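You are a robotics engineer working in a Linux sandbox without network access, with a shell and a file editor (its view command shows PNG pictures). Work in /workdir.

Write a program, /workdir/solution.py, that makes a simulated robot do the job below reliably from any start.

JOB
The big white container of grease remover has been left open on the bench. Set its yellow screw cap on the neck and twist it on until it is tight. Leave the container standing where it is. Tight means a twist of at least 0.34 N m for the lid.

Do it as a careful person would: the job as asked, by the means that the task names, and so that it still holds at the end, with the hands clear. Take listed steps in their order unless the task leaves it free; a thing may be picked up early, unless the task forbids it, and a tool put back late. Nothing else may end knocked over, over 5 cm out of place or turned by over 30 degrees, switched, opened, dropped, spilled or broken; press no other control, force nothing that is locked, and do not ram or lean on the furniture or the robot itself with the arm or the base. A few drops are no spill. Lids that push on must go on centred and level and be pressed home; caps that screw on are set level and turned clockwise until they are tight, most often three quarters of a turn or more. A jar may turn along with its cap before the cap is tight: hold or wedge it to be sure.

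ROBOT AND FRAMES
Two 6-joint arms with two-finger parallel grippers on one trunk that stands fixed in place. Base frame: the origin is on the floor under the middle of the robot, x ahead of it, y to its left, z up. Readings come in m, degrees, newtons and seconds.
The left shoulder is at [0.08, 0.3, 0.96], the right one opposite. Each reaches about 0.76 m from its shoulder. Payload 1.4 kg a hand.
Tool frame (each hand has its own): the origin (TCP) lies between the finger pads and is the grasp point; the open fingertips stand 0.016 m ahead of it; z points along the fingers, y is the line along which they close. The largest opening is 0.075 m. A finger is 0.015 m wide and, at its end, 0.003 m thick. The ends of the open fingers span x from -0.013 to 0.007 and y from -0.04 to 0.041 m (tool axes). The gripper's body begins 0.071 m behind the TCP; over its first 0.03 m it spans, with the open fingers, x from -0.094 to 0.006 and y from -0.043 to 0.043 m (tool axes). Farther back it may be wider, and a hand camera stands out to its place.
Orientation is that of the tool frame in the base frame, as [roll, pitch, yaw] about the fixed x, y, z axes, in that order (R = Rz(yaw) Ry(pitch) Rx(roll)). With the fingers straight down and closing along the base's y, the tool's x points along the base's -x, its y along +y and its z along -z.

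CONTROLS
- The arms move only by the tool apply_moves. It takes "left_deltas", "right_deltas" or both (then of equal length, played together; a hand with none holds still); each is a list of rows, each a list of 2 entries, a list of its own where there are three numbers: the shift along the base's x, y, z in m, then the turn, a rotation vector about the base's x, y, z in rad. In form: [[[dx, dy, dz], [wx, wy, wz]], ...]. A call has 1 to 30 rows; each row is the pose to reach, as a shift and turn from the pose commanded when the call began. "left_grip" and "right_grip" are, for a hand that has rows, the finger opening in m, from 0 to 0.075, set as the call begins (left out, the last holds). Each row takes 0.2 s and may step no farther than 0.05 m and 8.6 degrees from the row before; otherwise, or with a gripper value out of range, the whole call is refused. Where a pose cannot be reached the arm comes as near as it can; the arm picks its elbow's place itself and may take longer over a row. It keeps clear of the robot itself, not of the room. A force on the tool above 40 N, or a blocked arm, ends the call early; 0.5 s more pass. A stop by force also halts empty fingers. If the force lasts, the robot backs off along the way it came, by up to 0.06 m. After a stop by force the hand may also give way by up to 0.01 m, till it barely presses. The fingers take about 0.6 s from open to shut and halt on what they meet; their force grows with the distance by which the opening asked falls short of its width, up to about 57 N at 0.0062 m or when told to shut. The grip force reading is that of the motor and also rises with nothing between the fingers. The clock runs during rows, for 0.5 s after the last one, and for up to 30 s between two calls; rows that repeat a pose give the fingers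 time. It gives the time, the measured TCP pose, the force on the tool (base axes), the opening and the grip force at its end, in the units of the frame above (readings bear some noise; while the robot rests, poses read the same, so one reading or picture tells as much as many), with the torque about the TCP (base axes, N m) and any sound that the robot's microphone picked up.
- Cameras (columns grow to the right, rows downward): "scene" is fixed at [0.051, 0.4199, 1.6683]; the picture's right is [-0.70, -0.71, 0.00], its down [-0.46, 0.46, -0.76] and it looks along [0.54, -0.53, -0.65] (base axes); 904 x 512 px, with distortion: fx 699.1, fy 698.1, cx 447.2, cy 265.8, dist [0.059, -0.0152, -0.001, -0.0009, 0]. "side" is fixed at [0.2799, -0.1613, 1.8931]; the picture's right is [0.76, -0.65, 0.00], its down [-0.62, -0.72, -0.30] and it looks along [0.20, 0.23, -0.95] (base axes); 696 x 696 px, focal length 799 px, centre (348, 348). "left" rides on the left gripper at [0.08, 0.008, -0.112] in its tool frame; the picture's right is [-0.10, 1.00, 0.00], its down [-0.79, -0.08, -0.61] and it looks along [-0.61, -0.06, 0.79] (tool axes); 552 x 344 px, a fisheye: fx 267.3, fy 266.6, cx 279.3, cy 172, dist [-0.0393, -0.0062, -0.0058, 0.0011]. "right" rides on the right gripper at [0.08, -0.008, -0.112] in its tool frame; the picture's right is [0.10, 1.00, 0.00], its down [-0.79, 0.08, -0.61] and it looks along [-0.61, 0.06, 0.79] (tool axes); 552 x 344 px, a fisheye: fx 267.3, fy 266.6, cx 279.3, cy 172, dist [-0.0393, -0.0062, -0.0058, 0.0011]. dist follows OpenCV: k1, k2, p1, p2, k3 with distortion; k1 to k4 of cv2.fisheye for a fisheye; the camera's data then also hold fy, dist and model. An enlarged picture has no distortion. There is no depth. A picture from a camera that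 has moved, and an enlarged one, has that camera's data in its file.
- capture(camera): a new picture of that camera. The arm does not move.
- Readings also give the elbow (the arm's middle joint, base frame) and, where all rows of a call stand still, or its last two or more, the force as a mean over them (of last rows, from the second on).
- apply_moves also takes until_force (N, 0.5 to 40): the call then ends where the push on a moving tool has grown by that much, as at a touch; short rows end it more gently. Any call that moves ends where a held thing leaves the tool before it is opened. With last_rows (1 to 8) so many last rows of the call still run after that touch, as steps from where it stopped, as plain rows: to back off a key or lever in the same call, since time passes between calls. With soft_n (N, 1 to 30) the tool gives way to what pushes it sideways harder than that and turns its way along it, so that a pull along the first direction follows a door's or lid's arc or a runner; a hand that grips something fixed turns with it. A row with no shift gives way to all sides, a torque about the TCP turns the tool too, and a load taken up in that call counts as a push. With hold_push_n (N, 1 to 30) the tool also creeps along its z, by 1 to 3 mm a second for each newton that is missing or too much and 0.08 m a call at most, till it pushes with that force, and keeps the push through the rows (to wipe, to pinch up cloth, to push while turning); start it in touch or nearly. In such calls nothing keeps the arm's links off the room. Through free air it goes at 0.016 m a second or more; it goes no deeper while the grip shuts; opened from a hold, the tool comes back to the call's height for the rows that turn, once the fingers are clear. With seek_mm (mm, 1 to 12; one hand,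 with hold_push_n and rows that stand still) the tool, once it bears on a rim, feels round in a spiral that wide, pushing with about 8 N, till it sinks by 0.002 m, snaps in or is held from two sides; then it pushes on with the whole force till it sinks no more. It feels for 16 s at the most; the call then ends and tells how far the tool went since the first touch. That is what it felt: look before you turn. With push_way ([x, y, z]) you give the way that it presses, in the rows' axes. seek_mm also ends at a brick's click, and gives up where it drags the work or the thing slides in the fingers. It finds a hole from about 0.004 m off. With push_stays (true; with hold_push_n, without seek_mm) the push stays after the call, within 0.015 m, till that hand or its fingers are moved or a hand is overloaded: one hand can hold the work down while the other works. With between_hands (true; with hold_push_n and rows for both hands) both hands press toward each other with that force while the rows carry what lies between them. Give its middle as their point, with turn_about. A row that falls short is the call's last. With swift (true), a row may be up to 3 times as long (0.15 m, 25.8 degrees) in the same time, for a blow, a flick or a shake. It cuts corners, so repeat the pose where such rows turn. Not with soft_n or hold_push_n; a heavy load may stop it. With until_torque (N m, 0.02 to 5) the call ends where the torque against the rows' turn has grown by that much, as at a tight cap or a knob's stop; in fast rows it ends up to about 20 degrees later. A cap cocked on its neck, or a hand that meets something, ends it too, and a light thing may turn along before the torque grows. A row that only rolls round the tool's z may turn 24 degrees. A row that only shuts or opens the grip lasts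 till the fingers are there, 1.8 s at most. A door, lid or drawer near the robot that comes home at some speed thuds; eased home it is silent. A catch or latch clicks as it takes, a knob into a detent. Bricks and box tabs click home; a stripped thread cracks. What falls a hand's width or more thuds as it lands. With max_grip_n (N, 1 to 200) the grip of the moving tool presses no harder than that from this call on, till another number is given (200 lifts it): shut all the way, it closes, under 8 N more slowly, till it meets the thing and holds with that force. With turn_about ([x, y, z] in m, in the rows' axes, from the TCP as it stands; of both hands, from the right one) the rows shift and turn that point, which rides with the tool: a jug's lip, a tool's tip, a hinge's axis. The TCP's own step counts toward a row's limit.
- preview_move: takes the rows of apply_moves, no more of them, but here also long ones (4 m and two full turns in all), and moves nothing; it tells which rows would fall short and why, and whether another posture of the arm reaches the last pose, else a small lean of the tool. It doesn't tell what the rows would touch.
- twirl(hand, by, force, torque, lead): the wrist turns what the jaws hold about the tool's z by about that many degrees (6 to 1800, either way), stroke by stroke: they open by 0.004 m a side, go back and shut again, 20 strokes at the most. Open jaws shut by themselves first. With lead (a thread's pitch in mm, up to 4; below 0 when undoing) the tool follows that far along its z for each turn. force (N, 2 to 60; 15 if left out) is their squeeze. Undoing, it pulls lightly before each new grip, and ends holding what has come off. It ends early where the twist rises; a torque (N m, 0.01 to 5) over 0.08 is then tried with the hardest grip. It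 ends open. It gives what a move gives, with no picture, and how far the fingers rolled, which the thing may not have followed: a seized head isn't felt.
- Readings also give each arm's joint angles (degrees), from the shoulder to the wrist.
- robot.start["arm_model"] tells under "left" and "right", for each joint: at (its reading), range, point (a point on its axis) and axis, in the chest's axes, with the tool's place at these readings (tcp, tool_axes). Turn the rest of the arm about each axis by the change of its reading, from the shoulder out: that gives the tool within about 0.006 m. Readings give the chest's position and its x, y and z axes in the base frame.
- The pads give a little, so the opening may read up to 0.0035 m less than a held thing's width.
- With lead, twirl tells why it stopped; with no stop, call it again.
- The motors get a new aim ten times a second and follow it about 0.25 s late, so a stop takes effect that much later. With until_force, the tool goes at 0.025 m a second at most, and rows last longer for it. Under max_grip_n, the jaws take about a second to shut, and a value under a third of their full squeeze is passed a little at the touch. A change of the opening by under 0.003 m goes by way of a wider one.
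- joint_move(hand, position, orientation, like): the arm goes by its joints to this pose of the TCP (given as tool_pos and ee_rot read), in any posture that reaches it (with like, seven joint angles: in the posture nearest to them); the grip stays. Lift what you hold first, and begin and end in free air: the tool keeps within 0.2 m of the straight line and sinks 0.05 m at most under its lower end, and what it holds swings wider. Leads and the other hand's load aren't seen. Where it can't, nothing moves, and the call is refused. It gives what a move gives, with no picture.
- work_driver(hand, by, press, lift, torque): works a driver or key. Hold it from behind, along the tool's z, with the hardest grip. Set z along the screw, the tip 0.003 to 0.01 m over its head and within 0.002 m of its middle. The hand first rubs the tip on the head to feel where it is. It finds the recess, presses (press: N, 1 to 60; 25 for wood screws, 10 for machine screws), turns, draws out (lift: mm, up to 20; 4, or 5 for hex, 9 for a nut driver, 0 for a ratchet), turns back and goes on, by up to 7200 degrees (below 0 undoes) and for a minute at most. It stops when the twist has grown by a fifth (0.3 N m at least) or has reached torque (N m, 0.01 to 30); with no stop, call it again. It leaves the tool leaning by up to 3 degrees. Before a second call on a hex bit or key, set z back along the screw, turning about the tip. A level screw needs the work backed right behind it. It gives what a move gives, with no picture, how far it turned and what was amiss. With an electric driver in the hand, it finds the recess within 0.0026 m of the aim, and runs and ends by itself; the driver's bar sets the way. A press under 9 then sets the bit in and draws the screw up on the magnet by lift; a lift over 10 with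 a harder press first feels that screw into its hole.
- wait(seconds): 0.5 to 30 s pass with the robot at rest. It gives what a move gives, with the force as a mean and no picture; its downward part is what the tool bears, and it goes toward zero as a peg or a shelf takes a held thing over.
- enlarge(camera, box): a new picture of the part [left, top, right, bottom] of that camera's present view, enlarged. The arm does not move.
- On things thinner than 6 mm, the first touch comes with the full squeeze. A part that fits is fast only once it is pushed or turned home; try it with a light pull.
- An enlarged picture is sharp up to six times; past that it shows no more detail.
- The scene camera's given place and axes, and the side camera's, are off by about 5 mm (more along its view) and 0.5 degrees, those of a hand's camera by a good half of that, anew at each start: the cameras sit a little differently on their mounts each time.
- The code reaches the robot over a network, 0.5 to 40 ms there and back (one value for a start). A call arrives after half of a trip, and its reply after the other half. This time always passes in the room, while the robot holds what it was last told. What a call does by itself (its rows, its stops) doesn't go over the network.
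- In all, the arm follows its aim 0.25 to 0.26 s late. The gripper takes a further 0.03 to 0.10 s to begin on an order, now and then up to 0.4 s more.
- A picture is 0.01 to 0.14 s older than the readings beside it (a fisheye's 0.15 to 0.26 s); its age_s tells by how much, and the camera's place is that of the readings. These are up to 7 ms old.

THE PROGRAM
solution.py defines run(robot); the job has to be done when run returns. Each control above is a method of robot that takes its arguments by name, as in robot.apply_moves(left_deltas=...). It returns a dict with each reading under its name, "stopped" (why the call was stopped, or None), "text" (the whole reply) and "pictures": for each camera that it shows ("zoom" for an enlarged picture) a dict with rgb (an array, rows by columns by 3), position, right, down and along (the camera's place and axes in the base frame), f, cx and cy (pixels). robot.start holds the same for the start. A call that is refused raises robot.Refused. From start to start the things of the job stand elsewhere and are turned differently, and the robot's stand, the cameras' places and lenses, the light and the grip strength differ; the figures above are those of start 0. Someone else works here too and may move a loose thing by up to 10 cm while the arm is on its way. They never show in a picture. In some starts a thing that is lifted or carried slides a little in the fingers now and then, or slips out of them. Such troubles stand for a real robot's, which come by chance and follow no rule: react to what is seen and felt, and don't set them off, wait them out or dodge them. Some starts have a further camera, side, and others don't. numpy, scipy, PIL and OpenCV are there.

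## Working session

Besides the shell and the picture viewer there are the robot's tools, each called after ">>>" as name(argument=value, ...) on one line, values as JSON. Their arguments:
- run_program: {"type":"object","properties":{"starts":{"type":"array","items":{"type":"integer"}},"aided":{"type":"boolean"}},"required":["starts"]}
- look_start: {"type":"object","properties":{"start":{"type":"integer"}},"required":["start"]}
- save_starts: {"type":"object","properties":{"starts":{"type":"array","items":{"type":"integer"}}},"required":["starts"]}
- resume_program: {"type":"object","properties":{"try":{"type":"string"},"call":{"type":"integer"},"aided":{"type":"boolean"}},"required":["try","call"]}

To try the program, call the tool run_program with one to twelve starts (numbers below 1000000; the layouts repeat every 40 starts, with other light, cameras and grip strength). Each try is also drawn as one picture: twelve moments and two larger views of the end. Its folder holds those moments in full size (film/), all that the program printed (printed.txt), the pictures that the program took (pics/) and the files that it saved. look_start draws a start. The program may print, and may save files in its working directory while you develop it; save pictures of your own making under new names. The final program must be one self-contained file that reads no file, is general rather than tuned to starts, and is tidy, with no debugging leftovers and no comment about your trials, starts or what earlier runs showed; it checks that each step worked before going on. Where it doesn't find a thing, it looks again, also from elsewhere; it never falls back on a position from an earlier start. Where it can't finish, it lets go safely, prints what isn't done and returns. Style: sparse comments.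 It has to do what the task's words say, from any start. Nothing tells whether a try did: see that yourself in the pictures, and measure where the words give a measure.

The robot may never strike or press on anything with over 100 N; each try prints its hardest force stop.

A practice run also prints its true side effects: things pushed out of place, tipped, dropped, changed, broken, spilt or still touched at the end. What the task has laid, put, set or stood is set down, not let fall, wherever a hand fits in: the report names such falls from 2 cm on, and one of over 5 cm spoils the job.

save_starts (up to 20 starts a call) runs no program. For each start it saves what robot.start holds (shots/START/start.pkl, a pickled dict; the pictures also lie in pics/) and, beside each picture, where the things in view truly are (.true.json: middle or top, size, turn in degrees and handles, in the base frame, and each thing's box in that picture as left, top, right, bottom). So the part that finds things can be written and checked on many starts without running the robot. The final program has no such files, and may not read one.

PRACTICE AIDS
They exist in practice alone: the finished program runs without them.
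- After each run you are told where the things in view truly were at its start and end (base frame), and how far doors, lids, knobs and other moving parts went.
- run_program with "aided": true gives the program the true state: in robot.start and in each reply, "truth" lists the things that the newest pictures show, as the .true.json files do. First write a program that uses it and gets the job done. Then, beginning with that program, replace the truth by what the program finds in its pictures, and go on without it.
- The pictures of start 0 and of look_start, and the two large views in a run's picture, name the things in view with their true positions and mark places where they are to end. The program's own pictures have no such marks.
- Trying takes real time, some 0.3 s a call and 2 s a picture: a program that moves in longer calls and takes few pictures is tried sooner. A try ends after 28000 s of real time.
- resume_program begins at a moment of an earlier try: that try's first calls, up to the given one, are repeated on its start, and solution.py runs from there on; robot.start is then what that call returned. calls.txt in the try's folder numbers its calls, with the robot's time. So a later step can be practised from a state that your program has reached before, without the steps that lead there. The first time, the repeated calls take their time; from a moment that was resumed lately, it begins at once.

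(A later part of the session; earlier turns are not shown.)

View /workdir/dev/v.png

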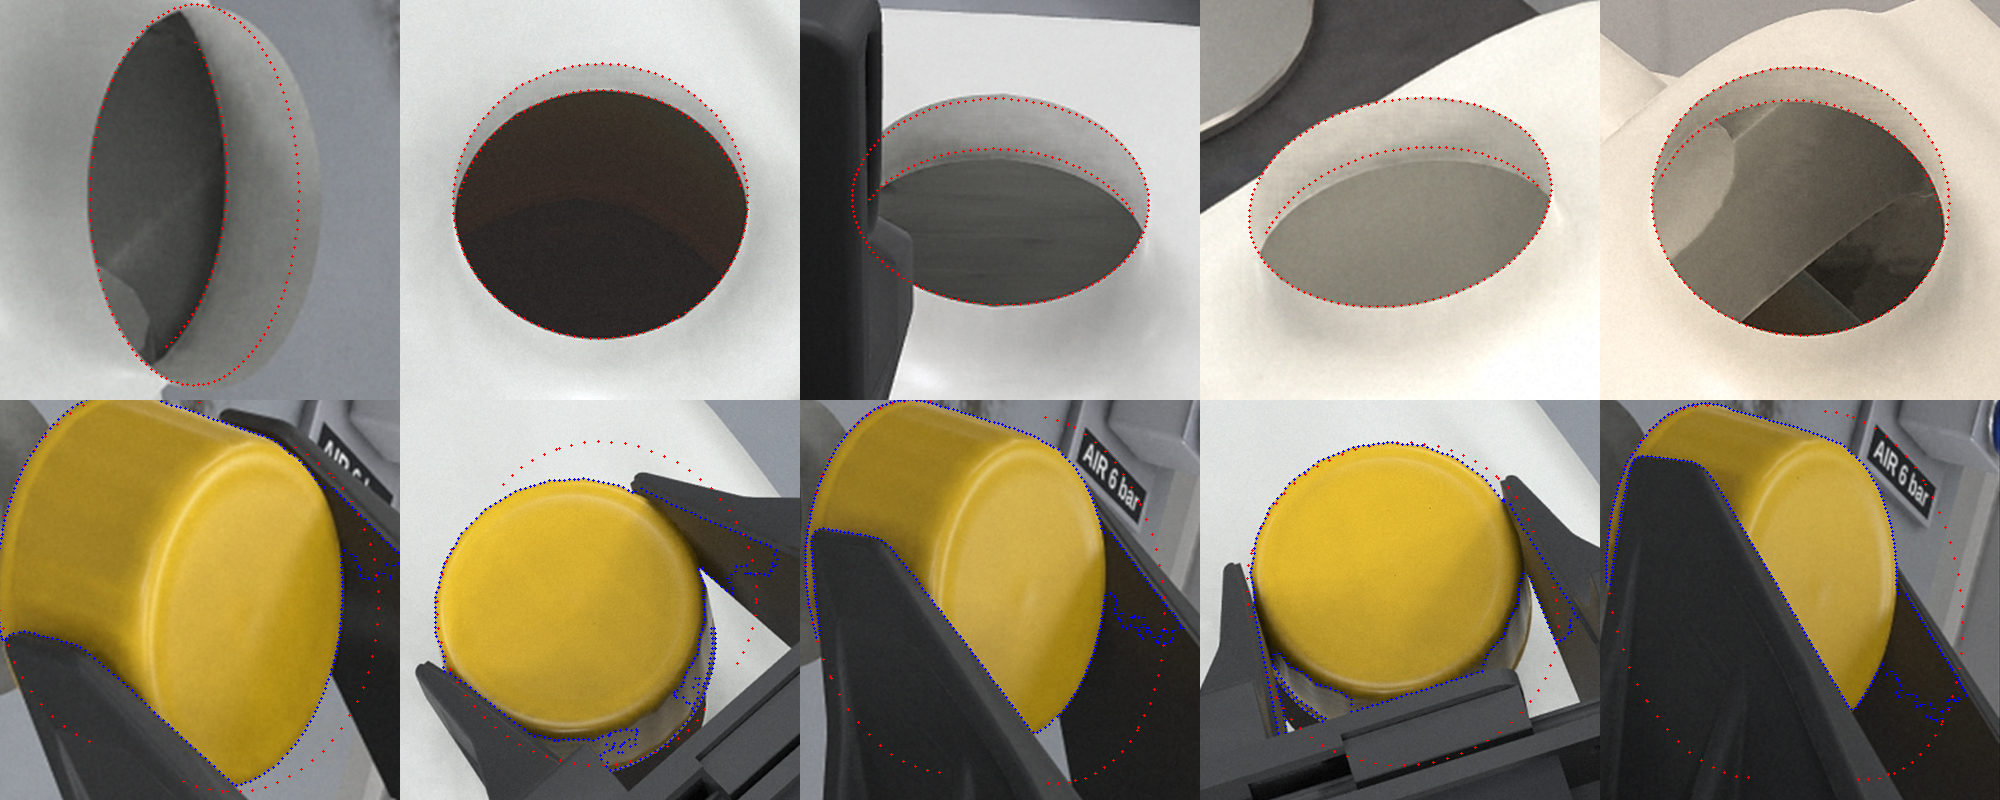

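```bash
cd /workdir; ls; ls src dev runs; wc -l src/*.py dev/*.py
```

```text
dev
pics
runs
shots
solution.py
src
start0
dev:
V.py
capfit0.py
common.py
e1.py
e2.py
e3.py
e4.py
e5.py
kin.py
m14.py
m_a.png
m_b.png
m_side.png
mont.py
obs0.py
summ.py
t1.py
v.png
xarm.py
xhand.py
xlib.py

runs:
003_start0
004_start14
005_start14
005_start43
006_start14
006_start43
007_start14
008_start14
010_start14

src:
10_base.py
20_view.py
30_neck.py
40_cap.py
   75 src/10_base.py
   61 src/20_view.py
   59 src/30_neck.py
   83 src/40_cap.py
   16 dev/V.py
   47 dev/capfit0.py
   24 dev/common.py
   25 dev/e1.py
   20 dev/e2.py
   32 dev/e3.py
   18 dev/e4.py
   15 dev/e5.py
   41 dev/kin.py
    1 dev/m14.py
   12 dev/mont.py
   25 dev/obs0.py
   10 dev/summ.py
   17 dev/t1.py
   23 dev/xarm.py
   49 dev/xhand.py
   54 dev/xlib.py
  707 total
```

```bash
cd /workdir; cat src/*.py
```

```text
"""Screw the yellow cap onto the grease remover container.

The neck is too high and far for a grip from above, so the cap is held from the side. The hand
camera then hangs below the fingers, which is why the cap is first set down near the bench's edge.
The free hand's camera watches the neck while the cap is seated and turned stroke by stroke.
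"""
import cv2
import numpy as np
from scipy.ndimage import map_coordinates
from scipy.optimize import least_squares
from scipy.spatial.transform import Rotation

UP = np.array([0.0, 0.0, 1.0])
BENCH_Z = 0.80
JUG_HALF = np.array([0.0925, 0.064])
JUG_HEIGHT = 0.283
RIM_Z = BENCH_Z + JUG_HEIGHT
NECK_RADIUS = 0.0205
NECK_WALL = 0.0095
CAP_RADIUS = 0.024
CAP_HEIGHT = 0.022
WIDE_OPEN = 0.075


class Trouble(Exception):
    """The job cannot go on."""


def norm(v):
    return np.linalg.norm(v, axis=-1)


def unit(v):
    return v / (norm(v)[..., None] + 1e-12)


def rot(vector):
    return Rotation.from_rotvec(vector).as_matrix()


def rotvec(matrix):
    return Rotation.from_matrix(matrix).as_rotvec()


def turn_between(a, b):
    axis = np.cross(a, b)
    return rot(unit(axis) * np.arctan2(norm(axis), a @ b))


def tilt_of(axis):
    return np.degrees(np.arccos(np.clip(axis[2], -1, 1)))


def heading(degrees):
    return np.array([np.cos(np.radians(degrees)), np.sin(np.radians(degrees)), 0.0])


def tool_axes(yaw, pitch):
    """Fingers along the heading yaw, dipped by pitch, closing level, camera below."""
    z = heading(yaw) * np.cos(np.radians(pitch)) - UP * np.sin(np.radians(pitch))
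    y = heading(yaw + 90)
    return np.column_stack([np.cross(y, z), y, z])


def circle(axis, count):
    u = unit(np.cross(axis, [0.0, 1.0, 0.0] if abs(axis[1]) < 0.9 else [1.0, 0.0, 0.0]))
    a = np.linspace(0, 2 * np.pi, count, endpoint=False)[:, None]
    return np.cos(a) * u + np.sin(a) * np.cross(axis, u)


def tipped(axis, lean):
    """The axis leant by two small angles."""
    return unit(axis + lean @ circle(axis, 4)[:2])


class View:
    """A picture and the camera that took it."""

    def __init__(self, picture):
        self.rgb = np.asarray(picture["rgb"])
        self.pos = np.array(picture["position"], float)
        self.axes = Rotation.from_matrix(np.column_stack([picture[k] for k in ("right", "down", "along")])).as_matrix()
        self.focal = np.array([picture["f"], picture.get("fy", picture["f"])], float)
        self.centre = np.array([picture["cx"], picture["cy"]], float)
        self.dist = picture.get("dist")
        self.fisheye = picture.get("model") == "fisheye"
        self.size = np.array(self.rgb.shape[1::-1])

    def project(self, points):
        d = (np.asarray(points) - self.pos) @ self.axes
        k = self.dist
        if self.fisheye:
            t = np.arctan2(norm(d[..., :2]), d[..., 2])[..., None]
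            t = np.minimum(t, 1.4)
            xy = unit(d[..., :2]) * t * (1 + k[0] * t**2 + k[1] * t**4 + k[2] * t**6 + k[3] * t**8)
        else:
            xy = d[..., :2] / np.maximum(d[..., 2:], 1e-3)
            if k is not None:
                r = np.minimum((xy**2).sum(-1, keepdims=True), 2.0)
                skew = np.array([k[3], k[2]])
                xy = xy * (1 + k[0] * r + k[1] * r**2 + k[4] * r**3 + 2 * (xy @ skew)[..., None]) + r * skew
        return self.centre + self.focal * xy

    def rays(self, pixels):
        xy = (np.asarray(pixels, float) - self.centre) / self.focal
        if self.dist is not None:
            undistort = cv2.fisheye.undistortPoints if self.fisheye else cv2.undistortPoints
            xy = undistort(xy.reshape(-1, 1, 2), np.eye(3), np.array(self.dist, float)).reshape(xy.shape)
        return unit(np.concatenate([xy, np.ones_like(xy[..., :1])], -1) @ self.axes.T)

    def on_level(self, pixels, z):
        ray = self.rays(pixels)
        return self.pos + ray * (z - self.pos[2]) / np.minimum(ray[..., 2:], -1e-3)

    def inside(self, pixels, margin=0):
        return ((pixels >= margin) & (pixels <= self.size - 1 - margin)).all(-1)

    def pixel_size(self, point):
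        return norm(point - self.pos) / self.focal[0]

    def grey(self, blur):
        return cv2.GaussianBlur(self.rgb.mean(2, dtype=np.float32), (0, 0), blur)


def sample(image, pixels):
    return map_coordinates(image, [pixels[..., 1], pixels[..., 0]], order=1, mode="nearest")


def peak_offsets(response, steps):
    """Centre of the highest peak in each row, and its height."""
    top = response.max(1, keepdims=True)
    near = np.abs(steps - steps[response.argmax(1)][:, None]) <= 3
    weight = np.maximum(response - 0.5 * top, 0) * near + 1e-12
    return (weight * steps).sum(1) / weight.sum(1), top[:, 0]


def neck_outline(view, centre, axis, count=120):
    """Pixels and outward normals of the rim and of the inner wall's lower edge, with the side
    (1 near, -1 far) on which each point lies."""
    ring = circle(axis, count)
    side = ring @ unit(np.cross(axis, np.cross(view.pos - centre, axis)))
    pixels, normals = [], []
    for drop in (0.0, NECK_WALL):
        uv = view.project(centre - drop * axis + NECK_RADIUS * ring)
        tangent = unit(np.roll(uv, -1, 0) - np.roll(uv, 1, 0))
        normal = tangent[:, ::-1] * [1, -1]
        pixels.append(uv)
        normals.append(normal * np.sign((normal * (uv - uv.mean(0))).sum()))
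    sight = unit(view.pos - centre) @ axis
    hidden = min(0.9, 0.15 + NECK_WALL * np.sqrt(1 - sight**2) / max(sight, 0.1) / (2 * NECK_RADIUS))
    seen = np.concatenate([np.ones(count, bool), side < -hidden])
    dark_inside = np.concatenate([side > 0.1, np.ones(count, bool)])
    return np.vstack(pixels), np.vstack(normals), seen, dark_inside


def fit_neck(view, guess, reach, free_tilt=False):
    """Middle and axis of the neck's mouth as this view has them, and the share of its outline found."""
    pixel = view.pixel_size(guess)
    blur = max(1.0, 0.0009 / pixel)
    grad = np.gradient(np.log(view.grey(blur) + 25))[::-1]
    soft = np.hypot(*grad) + 0.03 / blur
    uv, normals, seen, dark = neck_outline(view, guess, UP, 60)
    uv, normals, dark = uv[seen], normals[seen], dark[seen]
    span = np.arange(-reach / pixel, reach / pixel, blur * 0.8)
    shifts = np.stack(np.meshgrid(span, span), -1).reshape(-1, 2)
    shifts = shifts[view.inside(uv.mean(0) + shifts, 0.6 * NECK_RADIUS / pixel)]
    if not len(shifts):
        return guess, UP, 0.0
    at = np.clip(np.rint(uv + shifts[:, None]), 0, view.size - 1).astype(int)
    along = sum((g / soft)[at[..., 1], at[..., 0]] * n for g, n in zip(grad, normals.T))
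    shift = shifts[np.where(dark, along, 0.5 * np.abs(along)).sum(1).argmax()]
    start = view.pos + view.rays(view.project(guess) + shift) * norm(guess - view.pos)

    grey = np.log(view.grey(1.0) + 25)
    sight = unit(start - view.pos)
    stiffness = 1 / np.radians(6.0 if free_tilt else 0.15)
    x = np.zeros(5)
    for window in (0.003, 0.002, 0.0012, 0.0008):
        uv, normals, seen, dark = neck_outline(view, start + x[:3], tipped(UP, x[3:]))
        steps = np.arange(-1, 1.001, 0.05) * max(window / pixel, 2.5)
        slope = np.gradient(sample(grey, uv[:, None] + steps[:, None] * normals[:, None]), steps, axis=1)
        offset, strength = peak_offsets(np.where(dark[:, None], slope, np.abs(slope)), steps)
        found = uv + offset[:, None] * normals
        weight = seen * view.inside(uv) * np.clip(strength / 0.03, 0, 1)

        def misfit(y):
            model = neck_outline(view, start + y[:3], tipped(UP, y[3:]))[0]
            return ((found - model) * normals).sum(1) * pixel / 0.0002

        x = least_squares(lambda y: np.r_[misfit(y) * weight, y[3:] * stiffness, y[:3] @ sight / 0.02], x,
                          x_scale=[0.001] * 3 + [0.03] * 2, loss="soft_l1", max_nfev=15).x
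    good = (np.abs(misfit(x)) < max(2.0, pixel / 0.0003)) & (weight > 0.3)
    return start + x[:3], tipped(UP, x[3:]), good[seen].mean()


CAP_PROFILE = np.array([[0.0212, 0.011], [0.0222, 0.0107], [0.0229, 0.0100], [0.0232, 0.009],
                        [0.0240, -0.0105], [0.0236, -0.011]])
BEARINGS = circle(UP, 144)[:, :2]


def yellowness(rgb):
    """Saturation of what has the cap's hue, with the picture's colour cast taken out."""
    image = cv2.GaussianBlur(rgb.astype(np.float32), (0, 0), 0.9)
    thin = image[::6, ::6].reshape(-1, 3)
    plain = thin[(np.ptp(thin, axis=1) < 0.3 * thin.max(1)) & (thin.min(1) > 40) & (thin.max(1) < 245)]
    if len(plain) > 50:
        image /= np.median(plain / plain.mean(1, keepdims=True), 0)
    r, g, b = np.moveaxis(image, -1, 0)
    return (np.minimum(r, 1.7 * g - 0.7 * b) - b - 2 * np.maximum(g - r, 0)) / (r + 12)


def cap_outline(view, centre, reach):
    """Edge pixels and outward normals of the yellow patch near a point, or None."""
    yellow = yellowness(view.rgb)
    pixel = view.pixel_size(centre)
    count, labels, stats, middles = cv2.connectedComponentsWithStats((yellow > 0.22).astype(np.uint8))
    strong = np.bincount(labels[yellow > 0.5], minlength=count) * pixel**2
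    apart = norm(middles - view.project(centre)) * pixel
    worth = strong * (apart < reach + CAP_RADIUS) / (1 + (apart / (reach + 0.01))**2)
    best = 1 + np.argmax(worth[1:]) if count > 1 else 0
    if not best or worth[best] <= 0 or strong[best] < 1.5e-4:
        return None
    contours = cv2.findContours((labels == best).astype(np.uint8), cv2.RETR_EXTERNAL, cv2.CHAIN_APPROX_NONE)[0]
    edge = max(contours, key=len)[:, 0].astype(float)
    gap = max(2, len(edge) // 90)
    normals = unit(np.roll(edge, -gap, 0) - np.roll(edge, gap, 0))[:, ::-1] * [-1, 1]
    keep = np.flatnonzero(view.inside(edge, 3))[::max(1, len(edge) // 240)]
    if len(keep) < 20:
        return None
    edge, normals = edge[keep], normals[keep]
    steps = np.arange(-3.5, 3.51, 0.25)
    colour = cv2.GaussianBlur(view.rgb[..., 0].astype(np.float32) - view.rgb[..., 2], (0, 0), 0.9)
    slope = -np.gradient(sample(colour, edge[:, None] + steps[:, None] * normals[:, None]), axis=1)
    return edge + peak_offsets(slope, steps)[0][:, None] * normals, normals


def outside_cap(view, edge, centre, axis):
    """How far (m) each pixel lies outside the cap's silhouette, and the silhouette's normal there."""
    ring = circle(axis, 64)
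    hull = view.project(centre + CAP_PROFILE[:, None, :1] * ring + CAP_PROFILE[:, None, 1:] * axis).reshape(-1, 2)
    beyond = edge @ BEARINGS.T - (hull @ BEARINGS.T).max(0)
    return beyond.max(1) * view.pixel_size(centre), BEARINGS[beyond.argmax(1)]


class CapFit:
    """The cap's pose that explains its outline in one or more views. Edges that lie inside the
    silhouette are taken for things in front of the cap."""

    def __init__(self, views, centre, axis=UP, reach=0.02, tilt_sd=10.0, place_sd=0.03):
        shots = [(view, cap_outline(view, centre, reach)) for view in views]
        shots = [(view, *outline) for view, outline in shots if outline]
        self.centre, self.axis, self.shares, self.error = centre, axis, [], np.full(5, np.inf)
        self.ok = False
        if not shots:
            return
        prior = 1 / np.r_[[place_sd] * 3, [np.radians(tilt_sd)] * 2]
        x = np.zeros(5)
        for tolerance in (0.012, 0.005, 0.002, 0.001, 0.0006, 0.0004, 0.0004):
            def gaps(y):
                return [outside_cap(view, edge, centre + y[:3], tipped(axis, y[3:])) for view, edge, _ in shots]

            weights, hits = [], []
            for (gap, normal), (view, _, seen) in zip(gaps(x), shots):
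                scale = max(tolerance, 0.8 * view.pixel_size(centre))
                facing = (normal * seen).sum(1) > (0.9 if tolerance < 0.003 else 0.0)
                trust = np.where(gap > 0, 1 / (1 + gap / scale), facing / (1 + (gap / scale)**2)**2)
                weights.append(np.sqrt(trust) * 0.3 / scale)
                hits.append(normal[facing & (np.abs(gap) < 1.3 * scale)])
            result = least_squares(lambda y: np.concatenate([g[0] * w for g, w in zip(gaps(y), weights)] + [y * prior]),
                                   x, x_scale=[0.001] * 3 + [0.03] * 2, max_nfev=6)
            x = result.x
        self.centre, self.axis = centre + x[:3], tipped(axis, x[3:])
        self.error = np.sqrt(np.diag(np.linalg.inv(result.jac.T @ result.jac)))
        self.shares = [len(np.unique(np.arctan2(h[:, 1], h[:, 0]) // np.radians(15))) / 24 for h in hits]
        spill = max((gap > max(0.0015, 2 * view.pixel_size(centre))).mean() for (gap, _), (view, _, _) in zip(gaps(x), shots))
        self.ok = max(self.shares) > 0.35 and spill < 0.12
```

```bash
cd /workdir; cat dev/xlib.py dev/xarm.py dev/xhand.py; cat dev/e4.py; cat dev/e5.py; head -c 600 dev/m14.py
```

```text
import numpy as np, cv2, pickle
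from scipy.spatial.transform import Rotation as Rot
np.set_printoptions(precision=4, suppress=True, linewidth=200)
UP=np.array([0,0,1.])
def rot(v): return Rot.from_rotvec(v).as_matrix()
def rv(R): return Rot.from_matrix(R).as_rotvec()
def tool(yaw,phi):
    y,p=np.radians(yaw),np.radians(phi)
    z=np.array([np.cos(y)*np.cos(p),np.sin(y)*np.cos(p),-np.sin(p)]); Y=np.array([-np.sin(y),np.cos(y),0])
    return np.c_[np.cross(Y,z),Y,z]
def angles(R):
    return np.degrees([np.arctan2(-R[0,1],R[1,1]), np.arctan2(-R[2,2],-R[2,0]), np.arcsin(R[2,1])]).round(1)
def project(c,P):
    d=np.asarray(P,float)-c['position']; x,y,z=d@c['right'],d@c['down'],d@c['along']
    k=c.get('dist')
    if c.get('model')=='fisheye':
        r=np.hypot(x,y)+1e-12; t=np.arctan2(r,z); s=t*(1+k[0]*t**2+k[1]*t**4+k[2]*t**6+k[3]*t**8)/r; x,y=x*s,y*s
    else:
        x,y=x/z,y/z
        if k is not None:
            r=x*x+y*y; s=1+k[0]*r+k[1]*r*r+k[4]*r**3
            x,y=x*s+2*k[2]*x*y+k[3]*(r+2*x*x),y*s+k[2]*(r+2*y*y)+2*k[3]*x*y
    return np.stack([c['cx']+c['f']*x,c['cy']+c.get('fy',c['f'])*y],-1)
class Bot:
    def __init__(s,robot):
        s.r=robot; s.o=robot.start; s.cams=dict(robot.start.get('pictures',{})); s.T={}; s.take(robot.start)
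    def take(s,o):
        if 'left_tool_pos' in o: s.o=o
        for t in o.get('truth',[]) or []: s.T[t['name'].split()[0]]=t
        return o
    def pose(s,h): return np.array(s.o[h+'_tool_pos']),Rot.from_euler('xyz',s.o[h+'_ee_rot'],degrees=True).as_matrix()
    def rows(s,h,poses,step=.03,turn=7):
        p0,R0=s.pose(h); p,R=p0,R0; out=[]
        for q,Q in poses:
            w=rv(Q@R.T); n=max(1,int(np.ceil(max(np.linalg.norm(q-p)/step,np.degrees(np.linalg.norm(w))/turn))))
            out+=[[(p+(q-p)*k/n-p0).tolist(),rv(rot(w*k/n)@R@R0.T).tolist()] for k in range(1,n+1)]
            p,R=q,Q
        return out
    def go(s,h,poses,grip=None,step=.03,turn=7,**kw):
        if grip is not None: kw[h+'_grip']=grip
        return s.take(s.r.apply_moves(**{h+'_deltas':s.rows(h,poses,step,turn)},**kw))
    def rel(s,h,rows,grip=None,**kw):
        if grip is not None: kw[h+'_grip']=grip
        return s.take(s.r.apply_moves(**{h+'_deltas':[[list(map(float,a)),list(map(float,b))] for a,b in rows]},**kw))
    def grip(s,h,w,n=1,**kw): return s.rel(h,[([0,0,0],[0,0,0])]*n,grip=w,**kw)
    def say(s,h,tag,p=None):
        q,R=s.pose(h); o=s.o; l=s.T.get('lid',{}); c=s.T.get('grease',{})
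        ex={k:v for k,v in o.items() if not k.startswith(('left','right','chest','time','text','truth','pictures','arm_model')) and v}
        print(f"{tag} p={q} ypr={angles(R)}"+(f" e={((q-p)*1e3).round(1)}" if p is not None else '')+f" F={o[h+'_contact_force']} Mz={o[h+'_moment'][2]} w={o[h+'_grip_width']} g={o[h+'_gripper_force']} lid={l.get('centre')} y{l.get('yaw')} t{l.get('tilt')} jug={c.get('centre',[])[:2]} y{c.get('yaw')} t{c.get('tilt')}".replace(', ',' '), ex or '')
    def cap(s,cam):
        o=s.take(s.r.capture(camera=cam)); s.cams[cam]=o['pictures'][cam]; return s.cams[cam]
    def zoom(s,cam,P,r):
        c=s.cams[cam]; u,v=project(c,P); h=r*c['f']/np.linalg.norm(P-c['position']); H,W=c['rgb'].shape[:2]
        return s.take(s.r.enlarge(camera=cam,box=[max(0,int(u-h)),max(0,int(v-h)),min(W,int(u+h)),min(H,int(v+h))]))['pictures']['zoom']
class Arm:
    def __init__(s, m, chest=(0,0,.96)):
        k=[0,1,3,4,5,6]
        s.q0=np.radians(np.array(m['at'])[k]); s.lim=np.radians(np.array(m['range'])[k])
        s.p=np.array(m['point'])[k]+chest; s.a=np.array(m['axis'])[k]; s.a/=np.linalg.norm(s.a,axis=1)[:,None]
        s.t=np.array(m['tcp'])+chest; s.R=np.array(m['tool_axes']).T
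    def fk(s,q):
        R=np.eye(3); t=np.zeros(3); P=[]; A=[]
        for i in range(6):
            P.append(R@s.p[i]+t); A.append(R@s.a[i])
            Ri=rot(s.a[i]*(q[i]-s.q0[i])); t=t+R@(s.p[i]-Ri@s.p[i]); R=R@Ri
        return R@s.t+t,R@s.R,np.array(P),np.array(A)
    def ik(s,p,R,q=None):
        q=s.q0.copy() if q is None else q.copy()
        lim=s.lim.copy(); lim[2,0]=np.radians(16)
        for it in range(80):
            t,Rt,P,A=s.fk(q)
            e=np.r_[p-t,.2*Rot.from_matrix(R@Rt.T).as_rotvec()]
            if np.linalg.norm(e)<1e-5: break
            J=np.vstack([np.cross(A,t-P).T,.2*A.T])
            dq=np.linalg.solve(J.T@J+1e-4*np.eye(6),J.T@e); dq*=min(1,.3/np.abs(dq).max())
            q=np.clip(q+dq,lim[:,0],lim[:,1])
        return q,np.linalg.norm(e)
K6=[0,1,3,4,5,6]
class Hand(Arm):
    def __init__(s,b,h,model,aim=None):
        Arm.__init__(s,model); s.b=b; s.h=h
        s.aim=s.q.copy() if aim is None else np.array(aim)
    @property
    def q(s): return np.radians(np.array(s.b.o[s.h+'_joint angles'])[K6])
    def lag(s,q):
        r=np.hypot(*(s.fk(q)[0]-s.p[1])[:2])
        return np.radians([.17,.15+1.03*r,.46,.28,.26,.26])
    def send(s,aims,grip=None,**kw):
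        p0,R0,_,_=s.fk(s.aim); prev=s.aim; rows=[]
        for c in aims:
            pa,Ra,_,_=s.fk(prev); p,R,_,_=s.fk(c)
            n=int(max(np.linalg.norm(p-pa)/.042,np.linalg.norm(rv(R@Ra.T))/np.radians(7.5)))+1
            rows+=[prev+(c-prev)*k/n for k in range(1,n+1)]; prev=c
        while rows:
            part,rows=rows[:30],rows[30:]; p0,R0,_,_=s.fk(s.aim)
            o=s.b.rel(s.h,[(p-p0,rv(R@R0.T)) for p,R,_,_ in map(s.fk,part)],grip=grip,**kw); s.aim=part[-1]; grip=None
            if o['stopped']: print('STOP',o['stopped']); s.aim=s.q; break
        return o
    def track(s,qs,grip=None,**kw):
        prev=s.ik(*s.b.pose(s.h),s.q)[0]; c=s.aim; aims=[]; bias=np.radians([0,.1,.08,.03,0,0])
        for q in qs:
            lag=s.lag(q); d=np.clip((q-prev)/np.radians(.12),-1,1)
            c=q-bias+lag*d+(1-abs(d))*np.clip(c+bias-q,-lag,lag); aims.append(c); prev=q
        return s.send(aims,grip,**kw)
    def path(s,poses,step=.025,turn=6):
        p,R=s.b.pose(s.h); q=s.q; out=[]
        for P,Q in poses:
            w=rv(Q@R.T); n=max(1,int(np.ceil(max(np.linalg.norm(P-p)/step,np.degrees(np.linalg.norm(w))/turn))))
            for k in range(1,n+1):
                q,e=s.ik(p+(P-p)*k/n,rot(w*k/n)@R,q); out.append(q)
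                if e>.002: print('short',e)
            p,R=P,Q
        return out
    def go(s,poses,step=.025,turn=6,settle=0,**kw):
        o=s.track(s.path(poses,step,turn),**kw)
        for k in range(settle):
            if np.linalg.norm(s.b.pose(s.h)[0]-poses[-1][0])<.0012: break
            o=s.track(s.path(poses[-1:]))
        return o
    def push(s,d,n=1,**kw):
        p,R,_,_=s.fk(s.aim)
        return s.send([s.ik(p+np.array(d)*k/n,R,s.aim)[0] for k in range(1,n+1)],**kw)
    def grip(s,w,**kw): return s.send([s.aim],grip=w,**kw)
    def goq(s,q,**kw):
        q0=s.q; n=int(np.abs(q-q0).max()/np.radians(5))+1
        return s.track([q0+(q-q0)*k/n for k in range(1,n+1)],**kw)
def run(robot):
    b=Bot(robot); h='right'; H=Hand(b,h,MODEL[h],[0.6044294037586394, 0.7113505293498219, 0.9522867533980208, 0.05429824709090498, 1.5661566552478834, -0.004415249266785821])
    b.cap('side')
    n=np.array(b.T['grease']['centre']); n[2]=1.083; yaw=34.8
    p=b.pose(h)[0]; R=tool(yaw+25,8)
    for k in range(3):
        p=b.pose(h)[0]+n+.02*UP-b.T['lid']['centre']
        H.go([(p,R)],settle=1); b.say(h,'hover',p)
    for k in range(8):
        p=p-.004*UP; H.go([(p,R)]); b.say(h,'down',p)
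    b.zoom('side',n,.06)
    p0=b.pose(h)[0]; print(b.T['lid'])
    for s in range(8):
        for a in (0,-25):
            p=p0-.012*UP; H.go([(p,tool(yaw+a,8))]); b.say(h,f'turn{s}',p)
        p=b.pose(h)[0]; H.go([(p,tool(yaw-25,8))]); H.grip(.068); b.say(h,'open',p)
        H.go([(p0,R)],settle=1); H.grip(0,max_grip_n=25); b.say(h,'shut',p0)
    print(b.T['lid']); print(b.o['text'])
def run(robot):
    b=Bot(robot); h='right'; H=Hand(b,h,MODEL[h],[0.6044294037586394, 0.7113505293498219, 0.9522867533980208, 0.05429824709090498, 1.5661566552478834, -0.004415249266785821])
    L=Hand(b,'left',MODEL['left']); log=[]
    L.goq(np.radians([-9.3, 15.5, 45.5, 62.3, 31.0, -109.9]))
    n=np.array([.611,.083,1.083]); yaw=34.8
    H.go([(n+[-.09,-.06,.06],tool(yaw,8))])
    b.cap('side'); b.cap('left'); b.cap('scene')
    z=[b.zoom(c,n+.01*UP,.05) for c in ('left','side','scene')]; log.append(dict(z=z,lid=b.T['lid']))
    H.go([(n+.04*UP,tool(yaw,8))])
    for dy in (25,0,-25,0,25):
        H.go([(n+[.004,-.004,.012],tool(yaw+dy,8))],settle=1); b.say(h,'hover')
        z=[b.zoom(c,n+.01*UP,.05) for c in ('left','side')]; log.append(dict(z=z,lid=b.T['lid'],pose=b.pose(h)))
    H.go([(n+[.004,-.004,.012],tool(yaw+25,8))])
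    print(H.aim.tolist())
    pickle.dump(log,open('obs.pkl','wb'))
MODEL={'left': {'at': [0.25, 26.74, 0.0, 93.23, 59.56, 90.25, -0.29], 'range': [[-148.0, 173.0], [-88.0, 118.0], [0.0, 0.0], [2.0, 175.0], [-88.0, 88.0], [2.0, 178.0], [-118.0, 118.0]], 'point': [[0.06, 0.3, -0.0409], [0.08, 0.2999, 0.0], [0.08, 0.2999, 0.0], [0.1988, 0.2994, 0.2358], [0.441, 0.2983, 0.1654], [0.4811, 0.2981, 0.0917], [0.4419, 0.2985, 0.0561]], 'axis': [[0.0, 0.0, -1.0], [0.0044, 1.0, 0.0], [0.0, 0.0, 0.0], [0.0044, 1.0, 0.0], [0.0044, 1.0, 0.0], [1.0, -0.0044, 0.0082], [-0.0082, -0.0044, 1.0]], 'slides': [False, False, False, False, False, False, False], 'tcp': [0.399, 0.2995
```

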